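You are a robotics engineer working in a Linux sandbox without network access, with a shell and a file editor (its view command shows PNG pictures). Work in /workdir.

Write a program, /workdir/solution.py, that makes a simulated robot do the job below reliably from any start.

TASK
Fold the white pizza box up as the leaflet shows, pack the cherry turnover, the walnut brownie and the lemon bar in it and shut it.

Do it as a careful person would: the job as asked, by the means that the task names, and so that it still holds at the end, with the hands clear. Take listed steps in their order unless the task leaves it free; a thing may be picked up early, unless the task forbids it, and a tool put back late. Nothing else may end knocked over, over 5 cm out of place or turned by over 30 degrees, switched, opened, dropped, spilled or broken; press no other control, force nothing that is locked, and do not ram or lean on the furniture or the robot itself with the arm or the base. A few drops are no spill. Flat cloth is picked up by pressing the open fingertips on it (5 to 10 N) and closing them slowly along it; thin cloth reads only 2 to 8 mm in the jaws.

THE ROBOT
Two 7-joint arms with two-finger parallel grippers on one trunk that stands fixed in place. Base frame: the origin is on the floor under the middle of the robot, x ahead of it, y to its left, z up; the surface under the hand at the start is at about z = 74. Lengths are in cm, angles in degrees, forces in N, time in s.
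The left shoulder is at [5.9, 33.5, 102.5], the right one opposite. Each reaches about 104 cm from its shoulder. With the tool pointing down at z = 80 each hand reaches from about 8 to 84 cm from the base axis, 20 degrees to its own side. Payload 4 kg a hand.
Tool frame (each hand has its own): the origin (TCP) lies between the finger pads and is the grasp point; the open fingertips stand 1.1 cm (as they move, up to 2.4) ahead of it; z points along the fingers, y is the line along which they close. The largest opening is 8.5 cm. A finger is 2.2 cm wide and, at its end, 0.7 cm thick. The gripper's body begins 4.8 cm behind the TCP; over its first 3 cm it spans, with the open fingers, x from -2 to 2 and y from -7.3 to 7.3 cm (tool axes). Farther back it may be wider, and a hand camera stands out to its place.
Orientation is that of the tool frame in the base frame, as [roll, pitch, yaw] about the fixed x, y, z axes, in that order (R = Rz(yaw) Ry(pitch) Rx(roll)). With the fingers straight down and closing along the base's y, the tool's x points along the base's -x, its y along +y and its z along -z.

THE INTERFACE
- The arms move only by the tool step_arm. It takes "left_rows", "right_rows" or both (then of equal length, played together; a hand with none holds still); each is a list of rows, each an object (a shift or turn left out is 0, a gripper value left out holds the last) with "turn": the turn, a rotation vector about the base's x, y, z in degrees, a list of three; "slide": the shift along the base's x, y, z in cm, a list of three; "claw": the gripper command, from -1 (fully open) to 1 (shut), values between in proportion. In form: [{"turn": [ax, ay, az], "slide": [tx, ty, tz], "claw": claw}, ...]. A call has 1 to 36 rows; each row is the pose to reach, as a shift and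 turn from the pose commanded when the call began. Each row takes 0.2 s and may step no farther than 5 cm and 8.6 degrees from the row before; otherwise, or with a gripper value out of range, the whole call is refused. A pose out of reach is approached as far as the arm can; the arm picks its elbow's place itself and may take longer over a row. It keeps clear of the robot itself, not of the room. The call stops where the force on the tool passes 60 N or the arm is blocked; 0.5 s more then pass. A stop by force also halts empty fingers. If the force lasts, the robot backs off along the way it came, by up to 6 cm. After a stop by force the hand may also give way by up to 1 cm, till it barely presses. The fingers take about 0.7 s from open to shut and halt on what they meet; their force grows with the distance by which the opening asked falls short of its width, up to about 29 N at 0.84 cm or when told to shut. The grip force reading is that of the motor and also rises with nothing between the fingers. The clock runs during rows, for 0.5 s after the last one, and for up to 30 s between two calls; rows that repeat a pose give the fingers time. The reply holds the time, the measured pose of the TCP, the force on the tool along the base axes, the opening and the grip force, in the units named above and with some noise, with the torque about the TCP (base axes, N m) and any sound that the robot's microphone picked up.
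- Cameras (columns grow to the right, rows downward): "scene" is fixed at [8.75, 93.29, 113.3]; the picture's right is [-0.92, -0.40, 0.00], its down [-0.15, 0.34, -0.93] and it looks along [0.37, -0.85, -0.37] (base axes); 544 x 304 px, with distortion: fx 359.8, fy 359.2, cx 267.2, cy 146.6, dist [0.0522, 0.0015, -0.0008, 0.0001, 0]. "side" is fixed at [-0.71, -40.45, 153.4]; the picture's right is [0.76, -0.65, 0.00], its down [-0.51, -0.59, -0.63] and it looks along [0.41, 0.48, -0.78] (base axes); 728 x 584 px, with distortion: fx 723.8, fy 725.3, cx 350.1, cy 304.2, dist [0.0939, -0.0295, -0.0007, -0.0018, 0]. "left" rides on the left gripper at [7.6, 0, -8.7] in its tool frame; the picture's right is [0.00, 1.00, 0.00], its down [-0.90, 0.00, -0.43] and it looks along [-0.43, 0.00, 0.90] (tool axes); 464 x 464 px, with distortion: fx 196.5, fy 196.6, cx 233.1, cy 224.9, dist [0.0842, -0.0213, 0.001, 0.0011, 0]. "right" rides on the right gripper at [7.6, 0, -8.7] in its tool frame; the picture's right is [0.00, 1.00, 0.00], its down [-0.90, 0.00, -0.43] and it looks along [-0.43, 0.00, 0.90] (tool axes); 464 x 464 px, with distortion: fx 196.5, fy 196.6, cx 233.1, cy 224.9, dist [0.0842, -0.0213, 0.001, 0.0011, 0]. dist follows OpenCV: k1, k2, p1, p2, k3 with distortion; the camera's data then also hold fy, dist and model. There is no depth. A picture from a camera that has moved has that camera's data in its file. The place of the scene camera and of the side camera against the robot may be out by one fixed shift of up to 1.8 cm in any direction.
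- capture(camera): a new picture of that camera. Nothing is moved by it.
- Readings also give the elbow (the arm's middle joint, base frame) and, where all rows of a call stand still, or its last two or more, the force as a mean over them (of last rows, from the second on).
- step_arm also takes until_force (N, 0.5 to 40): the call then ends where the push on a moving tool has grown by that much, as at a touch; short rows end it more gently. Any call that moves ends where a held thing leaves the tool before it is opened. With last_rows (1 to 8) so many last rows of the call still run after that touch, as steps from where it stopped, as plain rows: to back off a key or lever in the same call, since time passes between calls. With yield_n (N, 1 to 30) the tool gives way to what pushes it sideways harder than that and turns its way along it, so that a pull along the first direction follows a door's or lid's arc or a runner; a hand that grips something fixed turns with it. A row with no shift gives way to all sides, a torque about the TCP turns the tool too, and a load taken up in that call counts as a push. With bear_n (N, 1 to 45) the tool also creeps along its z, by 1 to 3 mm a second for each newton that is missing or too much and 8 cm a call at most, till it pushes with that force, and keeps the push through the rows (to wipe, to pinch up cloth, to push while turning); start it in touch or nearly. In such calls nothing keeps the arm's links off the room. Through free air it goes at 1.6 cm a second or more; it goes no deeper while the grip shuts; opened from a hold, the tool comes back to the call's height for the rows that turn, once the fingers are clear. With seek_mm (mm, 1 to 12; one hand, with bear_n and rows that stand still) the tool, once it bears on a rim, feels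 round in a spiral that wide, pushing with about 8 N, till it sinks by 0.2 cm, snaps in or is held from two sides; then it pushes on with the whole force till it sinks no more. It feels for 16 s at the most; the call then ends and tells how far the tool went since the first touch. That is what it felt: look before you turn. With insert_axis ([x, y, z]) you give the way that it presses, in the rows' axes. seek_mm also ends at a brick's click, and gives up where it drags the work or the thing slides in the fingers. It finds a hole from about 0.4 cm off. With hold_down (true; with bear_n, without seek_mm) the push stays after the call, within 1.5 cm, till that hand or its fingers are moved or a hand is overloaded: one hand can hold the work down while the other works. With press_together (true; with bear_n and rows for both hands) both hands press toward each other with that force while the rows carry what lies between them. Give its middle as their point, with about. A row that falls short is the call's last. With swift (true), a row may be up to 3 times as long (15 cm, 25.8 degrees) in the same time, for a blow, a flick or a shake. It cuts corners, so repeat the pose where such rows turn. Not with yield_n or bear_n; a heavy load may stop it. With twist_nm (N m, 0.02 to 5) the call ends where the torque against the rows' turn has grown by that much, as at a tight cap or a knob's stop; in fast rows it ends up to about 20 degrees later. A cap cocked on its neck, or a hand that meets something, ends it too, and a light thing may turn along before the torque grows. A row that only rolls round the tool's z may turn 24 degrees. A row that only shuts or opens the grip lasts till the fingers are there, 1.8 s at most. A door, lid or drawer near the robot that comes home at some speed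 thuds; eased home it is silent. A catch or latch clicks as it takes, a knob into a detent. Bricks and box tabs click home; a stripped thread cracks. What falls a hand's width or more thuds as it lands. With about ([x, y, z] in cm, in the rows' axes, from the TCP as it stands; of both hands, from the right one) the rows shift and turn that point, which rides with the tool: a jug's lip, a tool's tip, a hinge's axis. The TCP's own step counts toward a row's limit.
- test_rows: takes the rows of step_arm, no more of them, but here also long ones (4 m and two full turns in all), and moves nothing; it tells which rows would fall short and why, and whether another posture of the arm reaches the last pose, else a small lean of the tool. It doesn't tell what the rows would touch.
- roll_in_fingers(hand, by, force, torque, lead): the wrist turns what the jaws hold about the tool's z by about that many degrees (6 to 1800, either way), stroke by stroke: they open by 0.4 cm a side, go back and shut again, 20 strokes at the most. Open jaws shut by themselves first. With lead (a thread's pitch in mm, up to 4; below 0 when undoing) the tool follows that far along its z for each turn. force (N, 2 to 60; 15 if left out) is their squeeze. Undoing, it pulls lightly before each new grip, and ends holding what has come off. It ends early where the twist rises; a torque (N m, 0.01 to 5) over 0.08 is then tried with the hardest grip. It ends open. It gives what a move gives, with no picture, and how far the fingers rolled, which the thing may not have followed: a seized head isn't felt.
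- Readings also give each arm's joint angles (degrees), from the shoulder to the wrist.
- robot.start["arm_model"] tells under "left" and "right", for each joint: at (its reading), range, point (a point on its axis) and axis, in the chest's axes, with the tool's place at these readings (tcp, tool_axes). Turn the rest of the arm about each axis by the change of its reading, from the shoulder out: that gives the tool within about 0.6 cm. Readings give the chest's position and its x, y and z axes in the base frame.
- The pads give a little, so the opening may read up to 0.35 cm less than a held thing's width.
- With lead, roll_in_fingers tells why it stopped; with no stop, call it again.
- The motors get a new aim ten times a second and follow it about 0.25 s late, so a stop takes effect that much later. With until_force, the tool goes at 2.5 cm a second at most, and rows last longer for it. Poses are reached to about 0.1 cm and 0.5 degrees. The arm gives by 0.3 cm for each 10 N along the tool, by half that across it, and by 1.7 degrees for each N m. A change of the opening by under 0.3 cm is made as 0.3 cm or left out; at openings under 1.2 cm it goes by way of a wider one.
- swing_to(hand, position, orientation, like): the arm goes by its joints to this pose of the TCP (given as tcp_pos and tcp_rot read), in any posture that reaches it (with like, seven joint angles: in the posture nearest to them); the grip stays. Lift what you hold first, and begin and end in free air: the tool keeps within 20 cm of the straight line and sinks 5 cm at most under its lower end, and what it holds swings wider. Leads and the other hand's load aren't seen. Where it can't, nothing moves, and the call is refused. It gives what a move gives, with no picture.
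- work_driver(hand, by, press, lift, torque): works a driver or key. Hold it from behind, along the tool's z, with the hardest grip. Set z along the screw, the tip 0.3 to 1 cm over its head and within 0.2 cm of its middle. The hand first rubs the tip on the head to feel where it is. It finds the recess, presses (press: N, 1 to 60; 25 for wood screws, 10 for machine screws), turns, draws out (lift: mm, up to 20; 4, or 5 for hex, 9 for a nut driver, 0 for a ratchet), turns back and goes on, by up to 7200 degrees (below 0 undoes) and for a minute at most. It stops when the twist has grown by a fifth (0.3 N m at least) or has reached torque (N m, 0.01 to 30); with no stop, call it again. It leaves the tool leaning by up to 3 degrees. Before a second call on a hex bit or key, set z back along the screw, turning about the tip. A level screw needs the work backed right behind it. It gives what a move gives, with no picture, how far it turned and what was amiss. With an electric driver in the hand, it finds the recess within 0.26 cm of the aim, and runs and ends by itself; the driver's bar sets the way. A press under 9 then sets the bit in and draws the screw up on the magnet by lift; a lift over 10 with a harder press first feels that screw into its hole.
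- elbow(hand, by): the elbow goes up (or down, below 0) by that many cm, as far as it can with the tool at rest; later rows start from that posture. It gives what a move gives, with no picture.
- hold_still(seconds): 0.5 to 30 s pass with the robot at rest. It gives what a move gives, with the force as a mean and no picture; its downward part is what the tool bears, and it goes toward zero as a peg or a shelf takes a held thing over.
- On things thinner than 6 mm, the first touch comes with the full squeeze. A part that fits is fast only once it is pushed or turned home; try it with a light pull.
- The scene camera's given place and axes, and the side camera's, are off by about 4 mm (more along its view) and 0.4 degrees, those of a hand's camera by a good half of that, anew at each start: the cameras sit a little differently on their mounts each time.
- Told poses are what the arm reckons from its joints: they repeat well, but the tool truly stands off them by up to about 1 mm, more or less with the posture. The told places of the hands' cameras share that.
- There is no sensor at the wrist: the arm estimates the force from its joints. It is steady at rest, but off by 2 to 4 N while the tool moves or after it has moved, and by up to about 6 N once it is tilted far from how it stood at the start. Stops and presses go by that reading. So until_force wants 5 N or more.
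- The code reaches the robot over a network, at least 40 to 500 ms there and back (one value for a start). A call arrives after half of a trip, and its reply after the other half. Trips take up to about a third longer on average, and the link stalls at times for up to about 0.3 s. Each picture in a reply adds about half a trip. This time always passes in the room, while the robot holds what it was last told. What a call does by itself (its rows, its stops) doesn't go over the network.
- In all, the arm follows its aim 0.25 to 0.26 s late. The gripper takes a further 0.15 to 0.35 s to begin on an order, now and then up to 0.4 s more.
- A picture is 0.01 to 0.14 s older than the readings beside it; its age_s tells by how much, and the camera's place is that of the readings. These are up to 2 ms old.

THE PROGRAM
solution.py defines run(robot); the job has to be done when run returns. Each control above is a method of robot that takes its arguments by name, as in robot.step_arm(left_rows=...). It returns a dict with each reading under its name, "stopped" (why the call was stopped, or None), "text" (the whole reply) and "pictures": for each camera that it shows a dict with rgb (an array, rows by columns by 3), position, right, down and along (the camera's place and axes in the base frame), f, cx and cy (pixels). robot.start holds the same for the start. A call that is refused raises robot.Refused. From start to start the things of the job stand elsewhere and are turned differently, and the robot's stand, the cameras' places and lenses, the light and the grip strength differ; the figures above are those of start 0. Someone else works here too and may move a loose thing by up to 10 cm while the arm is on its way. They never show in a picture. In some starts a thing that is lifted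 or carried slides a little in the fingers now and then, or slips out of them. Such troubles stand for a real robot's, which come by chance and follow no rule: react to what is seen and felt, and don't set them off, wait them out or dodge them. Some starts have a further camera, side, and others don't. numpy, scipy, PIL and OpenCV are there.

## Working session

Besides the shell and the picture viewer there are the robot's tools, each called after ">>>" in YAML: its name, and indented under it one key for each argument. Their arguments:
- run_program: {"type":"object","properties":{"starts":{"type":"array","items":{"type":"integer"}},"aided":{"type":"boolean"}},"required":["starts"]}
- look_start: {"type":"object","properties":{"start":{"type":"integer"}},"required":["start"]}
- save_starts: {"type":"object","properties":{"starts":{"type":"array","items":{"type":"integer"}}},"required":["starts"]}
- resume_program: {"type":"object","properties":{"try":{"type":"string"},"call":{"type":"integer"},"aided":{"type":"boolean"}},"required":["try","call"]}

Start 0 reads:
time_s: 0.0
left_tcp_pos: [50.48, 20.16, 101.71]
left_tcp_rot: [180.0, 0.1, 180.0]
left_force: [0.0, 0.0, 0.0]
left_wrist_torque: [0.0, 0.0, 0.0]
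left_gripper_width: 8.53
left_finger_force: 0.0
left_joint angles: [-7.8, 27.0, -37.3, 82.7, 16.5, 75.8, 149.4]
left_elbow: [24.49, 36.21, 140.19]
right_tcp_pos: [49.31, -22.89, 100.06]
right_tcp_rot: [-179.9, 0.0, -180.0]
right_force: [0.0, 0.0, 0.0]
right_wrist_torque: [0.0, 0.0, 0.0]
right_gripper_width: 8.53
right_finger_force: 0.1
right_joint angles: [-22.6, 31.4, -57.2, 88.0, 27.0, 75.4, 142.3]
right_elbow: [25.51, -42.0, 138.7]
chest position: [0.0, 0.01, 102.47]
chest axes: [[1.0, 0.0004, 0.0], [-0.0004, 1.0, 0.0], [0.0, 0.0, 1.0]]
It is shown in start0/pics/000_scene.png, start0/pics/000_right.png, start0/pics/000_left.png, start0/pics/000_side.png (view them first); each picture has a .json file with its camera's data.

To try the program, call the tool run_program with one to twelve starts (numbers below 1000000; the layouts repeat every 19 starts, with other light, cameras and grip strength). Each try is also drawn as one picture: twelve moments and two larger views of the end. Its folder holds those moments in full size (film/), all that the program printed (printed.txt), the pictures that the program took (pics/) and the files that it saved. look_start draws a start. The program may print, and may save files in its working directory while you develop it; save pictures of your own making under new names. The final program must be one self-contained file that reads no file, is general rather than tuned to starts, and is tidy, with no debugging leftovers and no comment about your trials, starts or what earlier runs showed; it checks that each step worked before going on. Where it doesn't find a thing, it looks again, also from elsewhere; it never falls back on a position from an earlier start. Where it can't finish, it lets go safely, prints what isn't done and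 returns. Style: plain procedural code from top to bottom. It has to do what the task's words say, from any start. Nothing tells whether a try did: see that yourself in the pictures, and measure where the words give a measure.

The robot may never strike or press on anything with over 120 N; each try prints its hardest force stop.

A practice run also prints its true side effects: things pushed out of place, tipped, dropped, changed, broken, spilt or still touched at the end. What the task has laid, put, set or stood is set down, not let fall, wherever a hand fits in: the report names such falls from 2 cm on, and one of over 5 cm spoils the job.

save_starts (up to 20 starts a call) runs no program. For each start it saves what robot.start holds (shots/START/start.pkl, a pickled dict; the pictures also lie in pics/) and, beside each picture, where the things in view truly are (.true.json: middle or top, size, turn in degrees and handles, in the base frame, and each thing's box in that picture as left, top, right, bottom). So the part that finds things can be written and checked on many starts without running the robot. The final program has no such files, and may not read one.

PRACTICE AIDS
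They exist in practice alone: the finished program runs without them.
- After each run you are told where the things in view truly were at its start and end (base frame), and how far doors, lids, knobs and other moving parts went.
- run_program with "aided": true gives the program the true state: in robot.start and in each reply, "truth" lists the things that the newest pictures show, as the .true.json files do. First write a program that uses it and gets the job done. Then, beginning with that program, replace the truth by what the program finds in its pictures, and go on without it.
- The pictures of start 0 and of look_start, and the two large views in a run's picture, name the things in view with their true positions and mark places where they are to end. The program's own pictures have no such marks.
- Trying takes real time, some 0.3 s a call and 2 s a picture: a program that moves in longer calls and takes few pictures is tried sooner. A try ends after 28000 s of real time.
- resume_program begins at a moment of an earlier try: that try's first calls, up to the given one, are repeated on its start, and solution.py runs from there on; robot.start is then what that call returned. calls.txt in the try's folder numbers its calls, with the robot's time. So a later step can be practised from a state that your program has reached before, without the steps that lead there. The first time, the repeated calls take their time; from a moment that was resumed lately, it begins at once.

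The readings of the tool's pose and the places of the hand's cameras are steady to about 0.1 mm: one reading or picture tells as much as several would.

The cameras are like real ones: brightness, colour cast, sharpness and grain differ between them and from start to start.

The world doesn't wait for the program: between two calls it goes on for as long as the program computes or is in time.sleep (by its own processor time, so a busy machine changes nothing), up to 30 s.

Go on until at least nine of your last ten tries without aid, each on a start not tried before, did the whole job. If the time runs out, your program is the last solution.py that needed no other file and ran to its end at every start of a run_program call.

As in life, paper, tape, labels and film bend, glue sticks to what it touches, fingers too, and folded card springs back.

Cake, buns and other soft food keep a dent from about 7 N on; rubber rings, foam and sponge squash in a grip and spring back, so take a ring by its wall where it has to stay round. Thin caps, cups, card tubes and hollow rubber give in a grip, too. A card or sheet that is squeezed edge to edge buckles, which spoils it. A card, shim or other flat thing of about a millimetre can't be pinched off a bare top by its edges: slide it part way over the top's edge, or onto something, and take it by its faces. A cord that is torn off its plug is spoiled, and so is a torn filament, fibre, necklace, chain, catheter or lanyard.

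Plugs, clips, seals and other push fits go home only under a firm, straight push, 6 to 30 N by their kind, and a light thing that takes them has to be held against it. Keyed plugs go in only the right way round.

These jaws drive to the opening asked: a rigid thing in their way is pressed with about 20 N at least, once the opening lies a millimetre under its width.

```bash
cd /workdir; ls -laR . | head -50; for f in start0/pics/*.json; do echo $f; cat $f; echo; done; nproc; free -g
```

```text
.:
total 16
drwxr-xr-x  4 agent agent 4096 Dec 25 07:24 .
drwxr-xr-x 22 root  root  4096 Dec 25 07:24 ..
drwxr-xr-x  2 agent agent 4096 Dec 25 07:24 pics
drwxr-xr-x  3 agent agent 4096 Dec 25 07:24 start0

./pics:
total 8
drwxr-xr-x 2 agent agent 4096 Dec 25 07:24 .
drwxr-xr-x 4 agent agent 4096 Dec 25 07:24 ..

./start0:
total 12
drwxr-xr-x 3 agent agent 4096 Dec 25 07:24 .
drwxr-xr-x 4 agent agent 4096 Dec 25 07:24 ..
drwxr-xr-x 2 agent agent 4096 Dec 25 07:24 pics

./start0/pics:
total 1416
drwxr-xr-x 2 agent agent   4096 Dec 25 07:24 .
drwxr-xr-x 3 agent agent   4096 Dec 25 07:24 ..
-rw-r--r-- 1 agent agent    267 Jan  1  1970 000_left.json
-rw-r--r-- 1 agent agent 308687 Jan  1  1970 000_left.png
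-rw-r--r-- 1 agent agent    271 Jan  1  1970 000_right.json
-rw-r--r-- 1 agent agent 313450 Jan  1  1970 000_right.png
-rw-r--r-- 1 agent agent    272 Jan  1  1970 000_scene.json
-rw-r--r-- 1 agent agent 233909 Jan  1  1970 000_scene.png
-rw-r--r-- 1 agent agent    276 Jan  1  1970 000_side.json
-rw-r--r-- 1 agent agent 558559 Jan  1  1970 000_side.png
start0/pics/000_left.json
{"position": [42.9, 20.16, 110.34], "right": [-0.0001, 1.0, 0.0004], "down": [0.9026, -0.0, 0.4303], "along": [0.4303, 0.0003, -0.9026], "f": 196.5, "cx": 233.1, "cy": 224.9, "fy": 196.6, "dist": [0.0842, -0.0213, 0.001, 0.0011, 0], "model": "radial", "age_s": 0.096}
start0/pics/000_right.json
{"position": [41.71, -22.94, 108.73], "right": [0.0001, 1.0, -0.0007], "down": [0.9029, 0.0003, 0.4297], "along": [0.4297, -0.0007, -0.9029], "f": 196.5, "cx": 233.1, "cy": 224.9, "fy": 196.6, "dist": [0.0842, -0.0213, 0.001, 0.0011, 0], "model": "radial", "age_s": 0.09}
start0/pics/000_scene.json
{"position": [8.75, 93.29, 113.3], "right": [-0.9169, -0.3991, 0.0], "down": [-0.1473, 0.3383, -0.9294], "along": [0.3709, -0.8522, -0.369], "f": 359.8, "cx": 267.2, "cy": 146.6, "fy": 359.2, "dist": [0.0522, 0.0015, -0.0008, 0.0001, 0], "model": "radial", "age_s": 0.086}
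start0/pics/000_side.json
{"position": [-0.71, -40.45, 153.4], "right": [0.7572, -0.6531, 0.0], "down": [-0.5077, -0.5886, -0.6291], "along": [0.4109, 0.4764, -0.7773], "f": 723.8, "cx": 350.1, "cy": 304.2, "fy": 725.3, "dist": [0.0939, -0.0295, -0.0007, -0.0018, 0], "model": "radial", "age_s": 0.098}
2
               total        used        free      shared  buff/cache   available
Mem:               3           0           3           0           0           3
Swap:              0           0           0
```

View /workdir/start0/pics/000_scene.png

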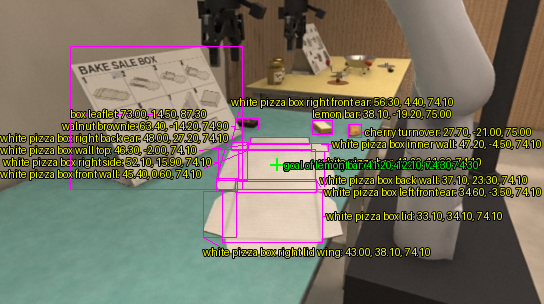

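View /workdir/start0/pics/000_side.png

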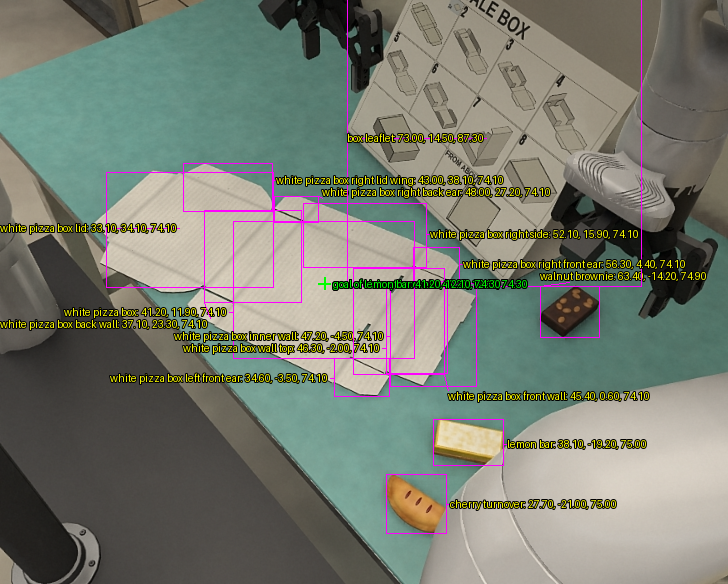

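View /workdir/start0/pics/000_left.png

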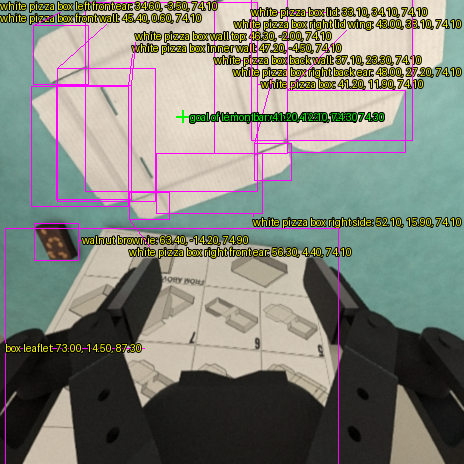

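View /workdir/start0/pics/000_right.png

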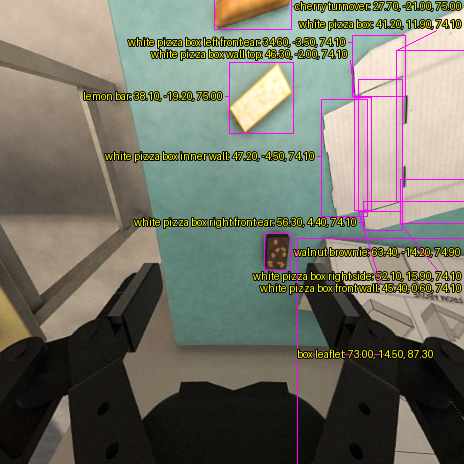

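>>> save_starts:
  starts: [0,1,2,3,4,5,6,7,8,9,10,11,12,13,14,15,16,17,18]

```text
shots/0: start.pkl, pics/000_scene.true.json, pics/000_right.true.json, pics/000_left.true.json, pics/000_side.true.json
shots/1: start.pkl, pics/000_scene.true.json, pics/000_right.true.json, pics/000_left.true.json, pics/000_side.true.json
shots/2: start.pkl, pics/000_scene.true.json, pics/000_right.true.json, pics/000_left.true.json, pics/000_side.true.json
shots/3: start.pkl, pics/000_scene.true.json, pics/000_right.true.json, pics/000_left.true.json, pics/000_side.true.json
shots/4: start.pkl, pics/000_scene.true.json, pics/000_right.true.json, pics/000_left.true.json, pics/000_side.true.json
shots/5: start.pkl, pics/000_scene.true.json, pics/000_right.true.json, pics/000_left.true.json, pics/000_side.true.json
shots/6: start.pkl, pics/000_scene.true.json, pics/000_right.true.json, pics/000_left.true.json, pics/000_side.true.json
shots/7: start.pkl, pics/000_scene.true.json, pics/000_right.true.json, pics/000_left.true.json, pics/000_side.true.json
shots/8: start.pkl, pics/000_scene.true.json, pics/000_right.true.json, pics/000_left.true.json, pics/000_side.true.json
shots/9: start.pkl, pics/000_scene.true.json, pics/000_right.true.json, pics/000_left.true.json, pics/000_side.true.json
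shots/10: start.pkl, pics/000_scene.true.json, pics/000_right.true.json, pics/000_left.true.json, pics/000_side.true.json
shots/11: start.pkl, pics/000_scene.true.json, pics/000_right.true.json, pics/000_left.true.json, pics/000_side.true.json
shots/12: start.pkl, pics/000_scene.true.json, pics/000_right.true.json, pics/000_left.true.json, pics/000_side.true.json
shots/13: start.pkl, pics/000_scene.true.json, pics/000_right.true.json, pics/000_left.true.json, pics/000_side.true.json
shots/14: start.pkl, pics/000_scene.true.json, pics/000_right.true.json, pics/000_left.true.json, pics/000_side.true.json
shots/15: start.pkl, pics/000_scene.true.json, pics/000_right.true.json, pics/000_left.true.json, pics/000_side.true.json
shots/16: start.pkl, pics/000_scene.true.json, pics/000_right.true.json, pics/000_left.true.json, pics/000_side.true.json
shots/17: start.pkl, pics/000_scene.true.json, pics/000_right.true.json, pics/000_left.true.json, pics/000_side.true.json
shots/18: start.pkl, pics/000_scene.true.json, pics/000_right.true.json, pics/000_left.true.json, pics/000_side.true.json
```

```bash
cd /workdir; ls shots/0 shots/0/pics; python -c "
import json
for c in ['side','scene','left']:
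    d=json.load(open('shots/0/pics/000_%s.true.json'%c))
    print(c)
    for t in (d if isinstance(d,list) else d.items()): print(t)
import pickle
s=pickle.load(open('shots/0/start.pkl','rb'))
for k,v in s.items():
    if k!='pictures': print(k,v)
for k,v in s['pictures'].items(): print(k,{a:b for a,b in v.items() if a!='rgb'})
"; python --version; pip list 2>/dev/null
```

```text
shots/0:
pics
start.pkl

shots/0/pics:
000_left.json
000_left.png
000_left.true.json
000_right.json
000_right.png
000_right.true.json
000_scene.json
000_scene.png
000_scene.true.json
000_side.json
000_side.png
000_side.true.json
side
('time_s', 0.0)
('things', [{'name': 'white pizza box', 'centre': [41.2, 11.9, 74.1], 'size': [18.3, 19.3, 0.3], 'yaw': 20.0, 'tilt': 0, 'foot_top_z': [74.0, 74.3], 'box': [233, 221, 414, 358]}, {'name': 'cherry turnover', 'centre': [27.7, -21.0, 75.0], 'size': [9.2, 3.8, 2.0], 'yaw': 103.0, 'tilt': 0, 'foot_top_z': [74.0, 76.0], 'box': [386, 474, 446, 533]}, {'name': 'white pizza box inside', 'top': [41.2, 12.1, 74.3], 'size': [15.6, 15.6], 'yaw': 20.0}, {'name': 'walnut brownie', 'centre': [63.4, -14.2, 74.9], 'size': [7.5, 4.2, 1.9], 'yaw': 1.0, 'tilt': 0, 'foot_top_z': [74.0, 75.9], 'box': [540, 286, 599, 337]}, {'name': 'lemon bar', 'centre': [38.1, -19.2, 75.0], 'size': [8.0, 4.0, 2.0], 'yaw': -53.0, 'tilt': 0, 'foot_top_z': [74.0, 76.0], 'box': [433, 419, 503, 465]}, {'name': 'white pizza box right side', 'centre': [52.1, 15.9, 74.1], 'moves': 'turns', 'axis': [0.34, -0.94, 0.0], 'pivot': [49.8, 15.1, 74.1], 'now': 0.0, 'shut_open': [90.0, 0.0], 'box': [303, 203, 426, 267]}, {'name': 'white pizza box right back ear', 'centre': [48.0, 27.2, 74.1], 'handles': [[46.9, 29.0, 74.1]], 'moves': 'turns', 'axis': [0.94, 0.34, 0.0], 'pivot': [49.0, 24.7, 74.1], 'now':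 0.0, 'shut_open': [90.0, 0.0], 'box': [274, 196, 318, 222]}, {'name': 'box leaflet', 'centre': [73.0, 14.5, 87.3], 'size': [42.0, 19.3, 26.5], 'yaw': -98.0, 'tilt': 0, 'foot_top_z': [74.0, 100.5], 'box': [347, -4, 641, 286]}, {'name': 'white pizza box back wall', 'centre': [37.1, 23.3, 74.1], 'moves': 'turns', 'axis': [0.94, 0.34, 0.0], 'pivot': [37.9, 21.0, 74.1], 'now': -0.0, 'shut_open': [90.0, 0.0], 'box': [204, 210, 301, 302]}, {'name': 'white pizza box inner wall', 'centre': [47.2, -4.5, 74.1], 'handles': [[47.8, -6.0, 74.1]], 'moves': 'turns', 'axis': [-0.94, -0.34, 0.0], 'pivot': [46.4, -2.3, 74.1], 'now': 0.0, 'shut_open': [90.0, 0.0], 'box': [390, 283, 476, 386]}, {'name': 'white pizza box right front ear', 'centre': [56.3, 4.4, 74.1], 'handles': [[56.7, 2.1, 74.1]], 'moves': 'turns', 'axis': [-0.94, -0.34, 0.0], 'pivot': [55.3, 7.2, 74.1], 'now': -0.0, 'shut_open': [90.0, 0.0], 'box': [413, 247, 459, 281]}, {'name': 'white pizza box wall top', 'centre': [46.3, -2.0, 74.1], 'moves': 'turns', 'axis': [-0.94, -0.34, 0.0], 'pivot': [46.2, -1.6, 74.1], 'now': -0.0, 'shut_open': [90.0, 0.0], 'box': [386, 281, 447, 373]}, {'name': 'white pizza box right lid wing', 'centre': [43.0, 38.1, 74.1], 'handles': [[43.8, 39.5, 74.1]], 'moves': 'turns', 'axis': [0.34, -0.94, 0.0], 'pivot': [41.3, 37.1, 74.1], 'now': 0.0, 'shut_open': [90.0, 0.0], 'box': [183, 163, 272, 211]}, {'name': 'white pizza box front wall', 'centre': [45.4, 0.6, 74.1], 'moves': 'turns', 'axis': [-0.94, -0.34, 0.0], 'pivot': [44.5, 2.9, 74.1], 'now': -0.0, 'shut_open': [90.0, 0.0], 'box': [353, 268, 444, 374]}, {'name': 'white pizza box lid', 'centre': [33.1, 34.1, 74.1], 'moves': 'turns', 'axis': [0.94, 0.34, 0.0], 'pivot': [36.3, 25.5, 74.1], 'now': 0.0, 'shut_open': [90.0, 0.0], 'box': [106, 172, 273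, 287]}, {'name': 'white pizza box left front ear', 'centre': [34.6, -3.5, 74.1], 'handles': [[36.3, -5.3, 74.1]], 'moves': 'turns', 'axis': [-0.94, -0.34, 0.0], 'pivot': [33.5, -0.8, 74.1], 'now': -0.0, 'shut_open': [90.0, 0.0], 'box': [334, 358, 389, 396]}])
scene
('time_s', 0.0)
('things', [{'name': 'white pizza box', 'centre': [41.2, 11.9, 74.1], 'size': [18.3, 19.3, 0.3], 'yaw': 20.0, 'tilt': 0, 'foot_top_z': [74.0, 74.3], 'box': [238, 149, 315, 181]}, {'name': 'cherry turnover', 'centre': [27.7, -21.0, 75.0], 'size': [9.2, 3.8, 2.0], 'yaw': 103.0, 'tilt': 0, 'foot_top_z': [74.0, 76.0], 'box': [348, 124, 361, 137]}, {'name': 'white pizza box inside', 'top': [41.2, 12.1, 74.3], 'size': [15.6, 15.6], 'yaw': 20.0}, {'name': 'walnut brownie', 'centre': [63.4, -14.2, 74.9], 'size': [7.5, 4.2, 1.9], 'yaw': 1.0, 'tilt': 0, 'foot_top_z': [74.0, 75.9], 'box': [235, 118, 258, 129]}, {'name': 'lemon bar', 'centre': [38.1, -19.2, 75.0], 'size': [8.0, 4.0, 2.0], 'yaw': -53.0, 'tilt': 0, 'foot_top_z': [74.0, 76.0], 'box': [312, 120, 332, 134]}, {'name': 'white pizza box right side', 'centre': [52.1, 15.9, 74.1], 'moves': 'turns', 'axis': [0.34, -0.94, 0.0], 'pivot': [49.8, 15.1, 74.1], 'now': 0.0, 'shut_open': [90.0, 0.0], 'box': [218, 149, 247, 180]}, {'name': 'white pizza box right back ear', 'centre': [48.0, 27.2, 74.1], 'handles': [[46.9, 29.0, 74.1]], 'moves': 'turns', 'axis': [0.94, 0.34, 0.0], 'pivot': [49.0, 24.7, 74.1], 'now': 0.0, 'shut_open': [90.0, 0.0], 'box': [216, 178, 237, 191]}, {'name': 'box leaflet', 'centre': [73.0, 14.5, 87.3], 'size': [42.0, 19.3, 26.5], 'yaw': -98.0, 'tilt': 0, 'foot_top_z': [74.0, 100.5], 'box': [70, 46, 242, 189]}, {'name': 'white pizza box back wall', 'centre': [37.1, 23.3, 74.1], 'moves': 'turns', 'axis': [0.94, 0.34, 0.0], 'pivot': [37.9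, 21.0, 74.1], 'now': -0.0, 'shut_open': [90.0, 0.0], 'box': [235, 179, 316, 192]}, {'name': 'white pizza box inner wall', 'centre': [47.2, -4.5, 74.1], 'handles': [[47.8, -6.0, 74.1]], 'moves': 'turns', 'axis': [-0.94, -0.34, 0.0], 'pivot': [46.4, -2.3, 74.1], 'now': 0.0, 'shut_open': [90.0, 0.0], 'box': [250, 137, 309, 143]}, {'name': 'white pizza box right front ear', 'centre': [56.3, 4.4, 74.1], 'handles': [[56.7, 2.1, 74.1]], 'moves': 'turns', 'axis': [-0.94, -0.34, 0.0], 'pivot': [55.3, 7.2, 74.1], 'now': -0.0, 'shut_open': [90.0, 0.0], 'box': [231, 142, 248, 150]}, {'name': 'white pizza box wall top', 'centre': [46.3, -2.0, 74.1], 'moves': 'turns', 'axis': [-0.94, -0.34, 0.0], 'pivot': [46.2, -1.6, 74.1], 'now': -0.0, 'shut_open': [90.0, 0.0], 'box': [250, 143, 309, 144]}, {'name': 'white pizza box right lid wing', 'centre': [43.0, 38.1, 74.1], 'handles': [[43.8, 39.5, 74.1]], 'moves': 'turns', 'axis': [0.34, -0.94, 0.0], 'pivot': [41.3, 37.1, 74.1], 'now': 0.0, 'shut_open': [90.0, 0.0], 'box': [203, 191, 236, 237]}, {'name': 'white pizza box front wall', 'centre': [45.4, 0.6, 74.1], 'moves': 'turns', 'axis': [-0.94, -0.34, 0.0], 'pivot': [44.5, 2.9, 74.1], 'now': -0.0, 'shut_open': [90.0, 0.0], 'box': [247, 143, 311, 150]}, {'name': 'white pizza box lid', 'centre': [33.1, 34.1, 74.1], 'moves': 'turns', 'axis': [0.94, 0.34, 0.0], 'pivot': [36.3, 25.5, 74.1], 'now': 0.0, 'shut_open': [90.0, 0.0], 'box': [222, 189, 322, 242]}, {'name': 'white pizza box left front ear', 'centre': [34.6, -3.5, 74.1], 'handles': [[36.3, -5.3, 74.1]], 'moves': 'turns', 'axis': [-0.94, -0.34, 0.0], 'pivot': [33.5, -0.8, 74.1], 'now': -0.0, 'shut_open': [90.0, 0.0], 'box': [311, 143, 328, 151]}])
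left
('time_s', 0.0)
('things', [{'name': 'white pizza box', 'centre': [41.2, 11.9, 74.1], 'size': [18.3, 19.3, 0.3], 'yaw': 20.0, 'tilt': 0, 'foot_top_z': [74.0, 74.3], 'box': [85, 2, 257, 191]}, {'name': 'cherry turnover', 'centre': [27.7, -21.0, 75.0], 'size': [9.2, 3.8, 2.0], 'yaw': 103.0, 'tilt': 0, 'foot_top_z': [74.0, 76.0]}, {'name': 'white pizza box inside', 'top': [41.2, 12.1, 74.3], 'size': [15.6, 15.6], 'yaw': 20.0}, {'name': 'walnut brownie', 'centre': [63.4, -14.2, 74.9], 'size': [7.5, 4.2, 1.9], 'yaw': 1.0, 'tilt': 0, 'foot_top_z': [74.0, 75.9], 'box': [34, 223, 78, 260]}, {'name': 'lemon bar', 'centre': [38.1, -19.2, 75.0], 'size': [8.0, 4.0, 2.0], 'yaw': -53.0, 'tilt': 0, 'foot_top_z': [74.0, 76.0]}, {'name': 'white pizza box right side', 'centre': [52.1, 15.9, 74.1], 'moves': 'turns', 'axis': [0.34, -0.94, 0.0], 'pivot': [49.8, 15.1, 74.1], 'now': 0.0, 'shut_open': [90.0, 0.0], 'box': [156, 153, 262, 213]}, {'name': 'white pizza box right back ear', 'centre': [48.0, 27.2, 74.1], 'handles': [[46.9, 29.0, 74.1]], 'moves': 'turns', 'axis': [0.94, 0.34, 0.0], 'pivot': [49.0, 24.7, 74.1], 'now': 0.0, 'shut_open': [90.0, 0.0], 'box': [254, 143, 291, 180]}, {'name': 'box leaflet', 'centre': [73.0, 14.5, 87.3], 'size': [42.0, 19.3, 26.5], 'yaw': -98.0, 'tilt': 0, 'foot_top_z': [74.0, 100.5], 'box': [5, 228, 338, 467]}, {'name': 'white pizza box back wall', 'centre': [37.1, 23.3, 74.1], 'moves': 'turns', 'axis': [0.94, 0.34, 0.0], 'pivot': [37.9, 21.0, 74.1], 'now': -0.0, 'shut_open': [90.0, 0.0], 'box': [214, -15, 287, 153]}, {'name': 'white pizza box inner wall', 'centre': [47.2, -4.5, 74.1], 'handles': [[47.8, -6.0, 74.1]], 'moves': 'turns', 'axis': [-0.94, -0.34, 0.0], 'pivot': [46.4, -2.3, 74.1], 'now': 0.0, 'shut_open': [90.0, 0.0], 'box': [31, 86, 128, 206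]}, {'name': 'white pizza box right front ear', 'centre': [56.3, 4.4, 74.1], 'handles': [[56.7, 2.1, 74.1]], 'moves': 'turns', 'axis': [-0.94, -0.34, 0.0], 'pivot': [55.3, 7.2, 74.1], 'now': -0.0, 'shut_open': [90.0, 0.0], 'box': [129, 192, 169, 219]}, {'name': 'white pizza box wall top', 'centre': [46.3, -2.0, 74.1], 'moves': 'turns', 'axis': [-0.94, -0.34, 0.0], 'pivot': [46.2, -1.6, 74.1], 'now': -0.0, 'shut_open': [90.0, 0.0], 'box': [56, 85, 131, 199]}, {'name': 'white pizza box right lid wing', 'centre': [43.0, 38.1, 74.1], 'handles': [[43.8, 39.5, 74.1]], 'moves': 'turns', 'axis': [0.34, -0.94, 0.0], 'pivot': [41.3, 37.1, 74.1], 'now': 0.0, 'shut_open': [90.0, 0.0], 'box': [287, 90, 405, 152]}, {'name': 'white pizza box front wall', 'centre': [45.4, 0.6, 74.1], 'moves': 'turns', 'axis': [-0.94, -0.34, 0.0], 'pivot': [44.5, 2.9, 74.1], 'now': -0.0, 'shut_open': [90.0, 0.0], 'box': [57, 68, 155, 201]}, {'name': 'white pizza box lid', 'centre': [33.1, 34.1, 74.1], 'moves': 'turns', 'axis': [0.94, 0.34, 0.0], 'pivot': [36.3, 25.5, 74.1], 'now': 0.0, 'shut_open': [90.0, 0.0], 'box': [251, -17, 412, 140]}, {'name': 'white pizza box left front ear', 'centre': [34.6, -3.5, 74.1], 'handles': [[36.3, -5.3, 74.1]], 'moves': 'turns', 'axis': [-0.94, -0.34, 0.0], 'pivot': [33.5, -0.8, 74.1], 'now': -0.0, 'shut_open': [90.0, 0.0], 'box': [33, 25, 88, 84]}])
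stopped None
text time_s: 0.0
left_tcp_pos: [50.48, 20.16, 101.71]
left_tcp_rot: [180.0, 0.1, 180.0]
left_force: [0.0, 0.0, 0.0]
left_wrist_torque: [0.0, 0.0, 0.0]
left_gripper_width: 8.53
left_finger_force: 0.0
left_joint angles: [-7.8, 27.0, -37.3, 82.7, 16.5, 75.8, 149.4]
left_elbow: [24.49, 36.21, 140.19]
right_tcp_pos: [49.31, -22.89, 100.06]
right_tcp_rot: [-179.9, 0.0, -180.0]
right_force: [0.0, 0.0, 0.0]
right_wrist_torque: [0.0, 0.0, 0.0]
right_gripper_width: 8.53
right_finger_force: 0.1
right_joint angles: [-22.6, 31.4, -57.2, 88.0, 27.0, 75.4, 142.3]
right_elbow: [25.51, -42.0, 138.7]
chest position: [0.0, 0.01, 102.47]
chest axes: [[1.0, 0.0004, 0.0], [-0.0004, 1.0, 0.0], [0.0, 0.0, 1.0]]
time_s 0.0
left_tcp_pos [50.48, 20.16, 101.71]
left_tcp_rot [180.0, 0.1, 180.0]
left_force [0.0, 0.0, 0.0]
left_wrist_torque [0.0, 0.0, 0.0]
left_gripper_width 8.53
left_finger_force 0.0
left_joint angles [-7.8, 27.0, -37.3, 82.7, 16.5, 75.8, 149.4]
left_elbow [24.49, 36.21, 140.19]
right_tcp_pos [49.31, -22.89, 100.06]
right_tcp_rot [-179.9, 0.0, -180.0]
right_force [0.0, 0.0, 0.0]
right_wrist_torque [0.0, 0.0, 0.0]
right_gripper_width 8.53
right_finger_force 0.1
right_joint angles [-22.6, 31.4, -57.2, 88.0, 27.0, 75.4, 142.3]
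right_elbow [25.51, -42.0, 138.7]
chest position [0.0, 0.01, 102.47]
chest axes [[1.0, 0.0004, 0.0], [-0.0004, 1.0, 0.0], [0.0, 0.0, 1.0]]
arm_model {'left': {'at': [-7.78, 26.98, -37.31, 82.66, 16.53, 75.8, 149.44], 'range': [[-175.0, 175.0], [-126.0, 126.0], [-175.0, 175.0], [2.0, 145.0], [-175.0, 175.0], [-117.0, 117.0], [-175.0, 175.0]], 'point': [[6.0, 33.0, -12.84], [5.93, 33.53, 0.0], [15.3, 35.46, 18.75], [24.48, 36.2, 37.67], [41.62, 25.38, 32.76], [50.46, 20.15, 30.17], [50.48, 20.13, 13.43]], 'axis': [[0.0, 0.0, -1.0], [-0.1353, 0.9908, 0.0], [0.4496, 0.0614, 0.8911], [0.4276, 0.8611, -0.275], [0.8353, -0.4927, -0.2441], [0.5082, 0.8612, 0.0009], [0.0016, 0.0001, -1.0]], 'slides': [False, False, False, False, False, False, False], 'tcp': [50.5, 20.13, -0.78], 'tool_axes': [[-1.0, -0.0002, -0.0016], [-0.0002, 1.0, 0.0001], [0.0016, 0.0001, -1.0]]}, 'right': {'at': [-22.6, 31.42, -57.23, 88.0, 27.01, 75.38, 142.31], 'range': [[-175.0, 175.0], [-126.0, 126.0], [-175.0, 175.0], [2.0, 145.0], [-175.0, 175.0], [-117.0, 117.0], [-175.0, 175.0]], 'point': [[6.0, -33.0, -12.84], [5.79, -33.5, 0.0], [15.67, -38.3, 17.95], [25.51, -42.02, 36.19], [41.18, -29.2, 31.21], [49.29, -22.92, 28.53], [49.29, -22.92, 11.79]], 'axis': [[0.0, 0.0, 1.0], [0.3843, 0.9232, 0.0], [-0.4813, 0.2004, -0.8534], [-0.4544, 0.7755, 0.4384], [-0.7659, -0.5914, 0.2523], [-0.6114, 0.7913, -0.0012], [-0.0008, 0.0009, 1.0]], 'slides': [False, False, False, False, False, False, False], 'tcp': [49.3, -22.93, -2.42], 'tool_axes': [[-1.0, -0.0001, -0.0008], [-0.0001, 1.0, -0.0009], [0.0008, -0.0009, -1.0]]}}
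scene {'position': array([  8.75,  93.29, 113.3 ]), 'right': array([-0.9169, -0.3991,  0.    ]), 'down': array([-0.1473,  0.3383, -0.9294]), 'along': array([ 0.3709, -0.8522, -0.369 ]), 'f': 359.8, 'cx': 267.2, 'cy': 146.6, 'fy': 359.2, 'dist': array([ 0.0522,  0.0015, -0.0008,  0.0001,  0.    ]), 'model': 'radial', 'age_s': 0.086}
right {'position': array([ 41.71, -22.94, 108.73]), 'right': array([ 1.e-04,  1.e+00, -7.e-04]), 'down': array([9.029e-01, 3.000e-04, 4.297e-01]), 'along': array([ 4.297e-01, -7.000e-04, -9.029e-01]), 'f': 196.5, 'cx': 233.1, 'cy': 224.9, 'fy': 196.6, 'dist': array([ 0.0842, -0.0213,  0.001 ,  0.0011,  0.    ]), 'model': 'radial', 'age_s': 0.09}
left {'position': array([ 42.9 ,  20.16, 110.34]), 'right': array([-1.e-04,  1.e+00,  4.e-04]), 'down': array([ 0.9026, -0.    ,  0.4303]), 'along': array([ 4.303e-01,  3.000e-04, -9.026e-01]), 'f': 196.5, 'cx': 233.1, 'cy': 224.9, 'fy': 196.6, 'dist': array([ 0.0842, -0.0213,  0.001 ,  0.0011,  0.    ]), 'model': 'radial', 'age_s': 0.096}
side {'position': array([ -0.71, -40.45, 153.4 ]), 'right': array([ 0.7572, -0.6531,  0.    ]), 'down': array([-0.5077, -0.5886, -0.6291]), 'along': array([ 0.4109,  0.4764, -0.7773]), 'f': 723.8, 'cx': 350.1, 'cy': 304.2, 'fy': 725.3, 'dist': array([ 0.0939, -0.0295, -0.0007, -0.0018,  0.    ]), 'model': 'radial', 'age_s': 0.098}
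Python 3.13.15
```

```bash
cd /workdir; mkdir -p dev; cat > dev/summ.py <<'E'
import json,pickle,glob,numpy as np
for s in range(19):
    st=pickle.load(open(f'shots/{s}/start.pkl','rb'))
    T={}
    for f in glob.glob(f'shots/{s}/pics/*.true.json'):
        for t in json.load(open(f))['things']: T[t['name']]=t
    print('==',s,list(st['pictures']),'L',st['left_tcp_pos'],'R',st['right_tcp_pos'],'chest',st['chest position'], np.round(np.degrees(np.arctan2(st['chest axes'][0][1],st['chest axes'][0][0])),1))
    for n,t in T.items():
        if 'moves' not in t: print('   ',n,t.get('centre',t.get('top')),t.get('size'),t.get('yaw'))
E
python dev/summ.py; python -c "import numpy,scipy,cv2,PIL;print(numpy.__version__,scipy.__version__,cv2.__version__,PIL.__version__)"; python -c "import matplotlib" ; python -c "import mujoco"
```

```text
== 0 ['scene', 'right', 'left', 'side'] L [50.48, 20.16, 101.71] R [49.31, -22.89, 100.06] chest [0.0, 0.01, 102.47] 0.0
    white pizza box [41.2, 11.9, 74.1] [18.3, 19.3, 0.3] 20.0
    cherry turnover [27.7, -21.0, 75.0] [9.2, 3.8, 2.0] 103.0
    white pizza box inside [41.2, 12.1, 74.3] [15.6, 15.6] 20.0
    walnut brownie [63.4, -14.2, 74.9] [7.5, 4.2, 1.9] 1.0
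    lemon bar [38.1, -19.2, 75.0] [8.0, 4.0, 2.0] -53.0
    box leaflet [73.0, 14.5, 87.3] [42.0, 19.3, 26.5] -98.0
== 1 ['scene', 'right', 'left', 'side'] L [51.0, 18.8, 104.18] R [54.07, -31.74, 100.04] chest [-0.01, -0.0, 102.5] 0.0
    white pizza box [34.6, 7.1, 74.1] [18.3, 19.3, 0.3] 7.0
    cherry turnover [38.0, -21.1, 75.0] [9.2, 3.8, 2.0] 106.0
    white pizza box inside [34.6, 7.3, 74.3] [15.6, 15.6] 7.0
    walnut brownie [61.3, -6.0, 74.9] [7.5, 4.2, 1.9] 180.0
    lemon bar [48.1, -19.4, 75.0] [8.0, 4.0, 2.0] -24.0
    box leaflet [67.7, 21.9, 87.3] [42.0, 19.3, 26.5] -87.0
== 2 ['scene', 'right', 'left', 'side'] L [47.31, 26.64, 107.65] R [51.14, -18.42, 100.18] chest [-0.01, 0.0, 102.48] 0.0
    white pizza box [58.9, 25.8, 74.1] [18.3, 19.3, 0.3] 25.0
    cherry turnover [41.6, -15.9, 75.0] [9.2, 3.8, 2.0] -150.0
    white pizza box inside [58.8, 26.0, 74.3] [15.6, 15.6] 25.0
    walnut brownie [54.9, -23.3, 74.9] [7.5, 4.2, 1.9] -125.0
    lemon bar [56.2, -2.3, 75.0] [8.0, 4.0, 2.0] 88.0
== 3 ['scene', 'right', 'left', 'side'] L [49.61, 22.21, 106.53] R [49.72, -22.12, 106.61] chest [0.01, 0.01, 102.47] 0.0
    white pizza box [41.6, 13.9, 74.1] [18.3, 19.3, 0.3] 6.0
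    cherry turnover [30.9, -23.0, 75.0] [9.2, 3.8, 2.0] 134.0
    white pizza box inside [41.6, 14.1, 74.3] [15.6, 15.6] 6.0
    walnut brownie [45.5, -13.6, 74.9] [7.5, 4.2, 1.9] -98.0
    lemon bar [55.2, -12.8, 75.0] [8.0, 4.0, 2.0] -123.0
== 4 ['scene', 'right', 'left', 'side'] L [53.26, 10.69, 99.14] R [47.05, -27.06, 106.05] chest [0.01, 0.01, 102.49] 0.0
    white pizza box [50.2, 8.8, 74.1] [18.3, 19.3, 0.3] 9.0
    cherry turnover [58.8, -22.2, 75.0] [9.2, 3.8, 2.0] 87.0
    white pizza box inside [50.2, 9.0, 74.3] [15.6, 15.6] 9.0
    walnut brownie [32.9, -33.4, 74.9] [7.5, 4.2, 1.9] 89.0
    lemon bar [41.3, -23.5, 75.0] [8.0, 4.0, 2.0] -123.0
    box leaflet [76.5, 15.7, 87.3] [42.0, 19.3, 26.5] -86.0
== 5 ['scene', 'right', 'left', 'side'] L [47.6, 26.1, 107.55] R [51.76, -16.53, 102.73] chest [0.01, -0.02, 102.49] 0.0
    white pizza box [49.4, 17.8, 74.1] [18.3, 19.3, 0.3] -16.0
    cherry turnover [60.3, -2.6, 75.0] [9.2, 3.8, 2.0] -10.0
    white pizza box inside [49.4, 18.0, 74.3] [15.6, 15.6] -16.0
    walnut brownie [69.4, -12.1, 74.9] [7.5, 4.2, 1.9] 168.0
    lemon bar [42.9, -8.3, 75.0] [8.0, 4.0, 2.0] -20.0
== 6 ['scene', 'right', 'left', 'side'] L [42.04, 18.69, 106.58] R [46.2, -28.62, 102.2] chest [-0.01, 0.0, 102.49] 0.0
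    white pizza box [47.6, 16.9, 74.1] [18.3, 19.3, 0.3] -14.0
    cherry turnover [43.2, -26.2, 75.0] [9.2, 3.8, 2.0] -92.0
    white pizza box inside [47.7, 17.0, 74.3] [15.6, 15.6] -14.0
    walnut brownie [42.9, -16.7, 74.9] [7.5, 4.2, 1.9] 158.0
    lemon bar [63.7, -9.9, 75.0] [8.0, 4.0, 2.0] -116.0
== 7 ['scene', 'right', 'left', 'side'] L [50.51, 19.98, 104.78] R [52.04, -15.47, 98.2] chest [0.0, -0.0, 102.48] 0.0
    white pizza box [58.0, 19.6, 74.1] [18.3, 19.3, 0.3] 17.0
    cherry turnover [51.0, -17.2, 75.0] [9.2, 3.8, 2.0] 29.0
    white pizza box inside [57.9, 19.8, 74.3] [15.6, 15.6] 17.0
    walnut brownie [68.2, -24.4, 74.9] [7.5, 4.2, 1.9] 85.0
    lemon bar [58.8, -7.1, 75.0] [8.0, 4.0, 2.0] 150.0
== 8 ['scene', 'right', 'left', 'side'] L [49.49, 22.49, 99.66] R [43.12, -15.94, 107.58] chest [-0.0, -0.0, 102.47] 0.0
    white pizza box [45.9, 19.8, 74.1] [18.3, 19.3, 0.3] 3.0
    cherry turnover [38.0, -10.9, 75.0] [9.2, 3.8, 2.0] 78.0
    white pizza box inside [45.9, 20.0, 74.3] [15.6, 15.6] 3.0
    walnut brownie [53.4, -29.7, 74.9] [7.5, 4.2, 1.9] -81.0
    lemon bar [59.6, -14.4, 75.0] [8.0, 4.0, 2.0] 163.0
    box leaflet [77.1, 21.3, 87.3] [42.0, 19.3, 26.5] -79.0
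== 9 ['scene', 'right', 'left', 'side'] L [52.76, 12.98, 98.71] R [46.67, -27.92, 108.12] chest [0.01, -0.02, 102.47] 0.0
    white pizza box [52.4, 17.1, 74.1] [18.3, 19.3, 0.3] 15.0
    cherry turnover [66.7, -23.5, 75.0] [9.2, 3.8, 2.0] -1.0
    white pizza box inside [52.4, 17.3, 74.3] [15.6, 15.6] 15.0
    walnut brownie [46.2, -25.2, 74.9] [7.5, 4.2, 1.9] 27.0
    lemon bar [66.5, -32.0, 75.0] [8.0, 4.0, 2.0] -47.0
== 10 ['scene', 'right', 'left', 'side'] L [51.92, 34.99, 107.51] R [52.82, -12.86, 100.3] chest [0.0, -0.03, 102.48] 0.0
    white pizza box [48.9, 23.5, 74.1] [18.3, 19.3, 0.3] 20.0
    cherry turnover [55.4, -8.5, 75.0] [9.2, 3.8, 2.0] 44.0
    white pizza box inside [48.8, 23.7, 74.3] [15.6, 15.6] 20.0
    walnut brownie [39.4, -4.0, 74.9] [7.5, 4.2, 1.9] 51.0
    lemon bar [67.2, -7.5, 75.0] [8.0, 4.0, 2.0] 76.0
== 11 ['scene', 'right', 'left', 'side'] L [48.59, 24.35, 107.66] R [43.88, -13.8, 105.6] chest [0.02, 0.01, 102.48] 0.0
    white pizza box [42.0, 21.1, 74.1] [18.3, 19.3, 0.3] 12.0
    cherry turnover [41.9, -18.9, 75.0] [9.2, 3.8, 2.0] 76.0
    white pizza box inside [42.0, 21.3, 74.3] [15.6, 15.6] 12.0
    walnut brownie [57.5, -11.7, 74.9] [7.5, 4.2, 1.9] -32.0
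    lemon bar [56.5, -0.6, 75.0] [8.0, 4.0, 2.0] -59.0
    box leaflet [75.9, 21.9, 87.3] [42.0, 19.3, 26.5] -84.0
== 12 ['scene', 'right', 'left', 'side'] L [49.8, 21.84, 101.59] R [45.04, -9.09, 106.2] chest [-0.01, -0.0, 102.48] 0.0
    white pizza box [39.3, 22.2, 74.1] [18.3, 19.3, 0.3] -4.0
    cherry turnover [40.2, -22.5, 75.0] [9.2, 3.8, 2.0] -134.0
    white pizza box inside [39.3, 22.4, 74.3] [15.6, 15.6] -4.0
    walnut brownie [39.1, -6.6, 74.9] [7.5, 4.2, 1.9] -120.0
    lemon bar [61.2, -10.9, 75.0] [8.0, 4.0, 2.0] 160.0
    box leaflet [76.1, 20.8, 87.3] [42.0, 19.3, 26.5] -96.0
== 13 ['scene', 'right', 'left', 'side'] L [54.54, 29.51, 97.64] R [51.2, -18.17, 97.91] chest [-0.0, -0.01, 102.48] 0.0
    white pizza box [59.7, 16.3, 74.1] [18.3, 19.3, 0.3] -4.0
    cherry turnover [47.0, -12.2, 75.0] [9.2, 3.8, 2.0] 15.0
    white pizza box inside [59.7, 16.4, 74.3] [15.6, 15.6] -4.0
    walnut brownie [39.8, -2.2, 74.9] [7.5, 4.2, 1.9] -112.0
    lemon bar [66.3, -22.1, 75.0] [8.0, 4.0, 2.0] 66.0
== 14 ['scene', 'right', 'left', 'side'] L [51.47, 17.31, 98.12] R [46.42, -28.22, 107.59] chest [0.01, -0.01, 102.49] 0.0
    white pizza box [51.4, 12.1, 74.1] [18.3, 19.3, 0.3] 10.0
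    cherry turnover [36.0, -24.5, 75.0] [9.2, 3.8, 2.0] -105.0
    white pizza box inside [51.3, 12.2, 74.3] [15.6, 15.6] 10.0
    walnut brownie [44.1, -21.7, 74.9] [7.5, 4.2, 1.9] 64.0
    lemon bar [63.5, -20.5, 75.0] [8.0, 4.0, 2.0] -20.0
== 15 ['scene', 'right', 'left', 'side'] L [51.64, 16.96, 99.4] R [50.56, -20.01, 97.24] chest [-0.01, 0.02, 102.49] 0.0
    white pizza box [41.2, 18.2, 74.1] [18.3, 19.3, 0.3] 3.0
    cherry turnover [46.7, -14.7, 75.0] [9.2, 3.8, 2.0] 89.0
    white pizza box inside [41.1, 18.4, 74.3] [15.6, 15.6] 3.0
    walnut brownie [56.2, -25.7, 74.9] [7.5, 4.2, 1.9] 160.0
    lemon bar [59.6, -14.2, 75.0] [8.0, 4.0, 2.0] 112.0
    box leaflet [76.8, 27.9, 87.3] [42.0, 19.3, 26.5] -86.0
== 16 ['scene', 'right', 'left', 'side'] L [43.76, 14.13, 105.57] R [46.53, -28.08, 108.15] chest [0.01, -0.0, 102.48] 0.0
    white pizza box [44.9, 13.5, 74.1] [18.3, 19.3, 0.3] 0.0
    cherry turnover [43.9, -27.5, 75.0] [9.2, 3.8, 2.0] 160.0
    white pizza box inside [44.9, 13.7, 74.3] [15.6, 15.6] 0.0
    walnut brownie [62.3, -9.3, 74.9] [7.5, 4.2, 1.9] 40.0
    lemon bar [64.5, -24.0, 75.0] [8.0, 4.0, 2.0] -130.0
== 17 ['scene', 'right', 'left', 'side'] L [46.99, 27.26, 100.89] R [45.34, -7.99, 106.79] chest [0.0, -0.01, 102.48] 0.0
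    white pizza box [44.7, 24.3, 74.1] [18.3, 19.3, 0.3] 16.0
    cherry turnover [40.6, -6.7, 75.0] [9.2, 3.8, 2.0] 170.0
    white pizza box inside [44.6, 24.5, 74.3] [15.6, 15.6] 16.0
    walnut brownie [53.3, -17.8, 74.9] [7.5, 4.2, 1.9] -118.0
    lemon bar [65.7, -7.3, 75.0] [8.0, 4.0, 2.0] 7.0
== 18 ['scene', 'right', 'left', 'side'] L [50.13, 21.01, 104.66] R [56.69, -36.63, 97.78] chest [-0.0, -0.0, 102.47] 0.0
    white pizza box [52.6, 15.0, 74.1] [18.3, 19.3, 0.3] -24.0
    cherry turnover [44.0, -24.8, 75.0] [9.2, 3.8, 2.0] 26.0
    white pizza box inside [52.7, 15.1, 74.3] [15.6, 15.6] -24.0
    walnut brownie [41.4, -12.0, 74.9] [7.5, 4.2, 1.9] -164.0
    lemon bar [53.2, -16.8, 75.0] [8.0, 4.0, 2.0] 4.0
2.3.5 1.16.1 4.12.0 12.3.0Traceback (most recent call last):
  File "<string>", line 1, in <module>
    import matplotlib
ModuleNotFoundError: No module named 'matplotlib'
```

```bash
cd /workdir; python -c "
import cv2,numpy as np
ims=[]
for s in range(19):
    im=cv2.imread(f'shots/{s}/pics/000_scene.png'); 
    print(s,im.shape, cv2.imread(f'shots/{s}/pics/000_left.png').shape)
    im=cv2.resize(im,(480,270)); cv2.putText(im,str(s),(5,25),0,1,(0,0,255),2); ims.append(im)
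ims.append(ims[0]*0)
cv2.imwrite('dev/scenes.png',np.vstack([np.hstack(ims[i:i+4]) for i in range(0,20,4)]))
"
```

```text
0 (304, 544, 3) (464, 464, 3)
1 (304, 544, 3) (464, 464, 3)
2 (304, 544, 3) (464, 464, 3)
3 (304, 544, 3) (464, 464, 3)
4 (304, 544, 3) (464, 464, 3)
5 (304, 544, 3) (464, 464, 3)
6 (304, 544, 3) (464, 464, 3)
7 (304, 544, 3) (464, 464, 3)
8 (304, 544, 3) (464, 464, 3)
9 (304, 544, 3) (464, 464, 3)
10 (304, 544, 3) (464, 464, 3)
11 (304, 544, 3) (464, 464, 3)
12 (304, 544, 3) (464, 464, 3)
13 (304, 544, 3) (464, 464, 3)
14 (304, 544, 3) (464, 464, 3)
15 (304, 544, 3) (464, 464, 3)
16 (304, 544, 3) (464, 464, 3)
17 (304, 544, 3) (464, 464, 3)
18 (304, 544, 3) (464, 464, 3)
```

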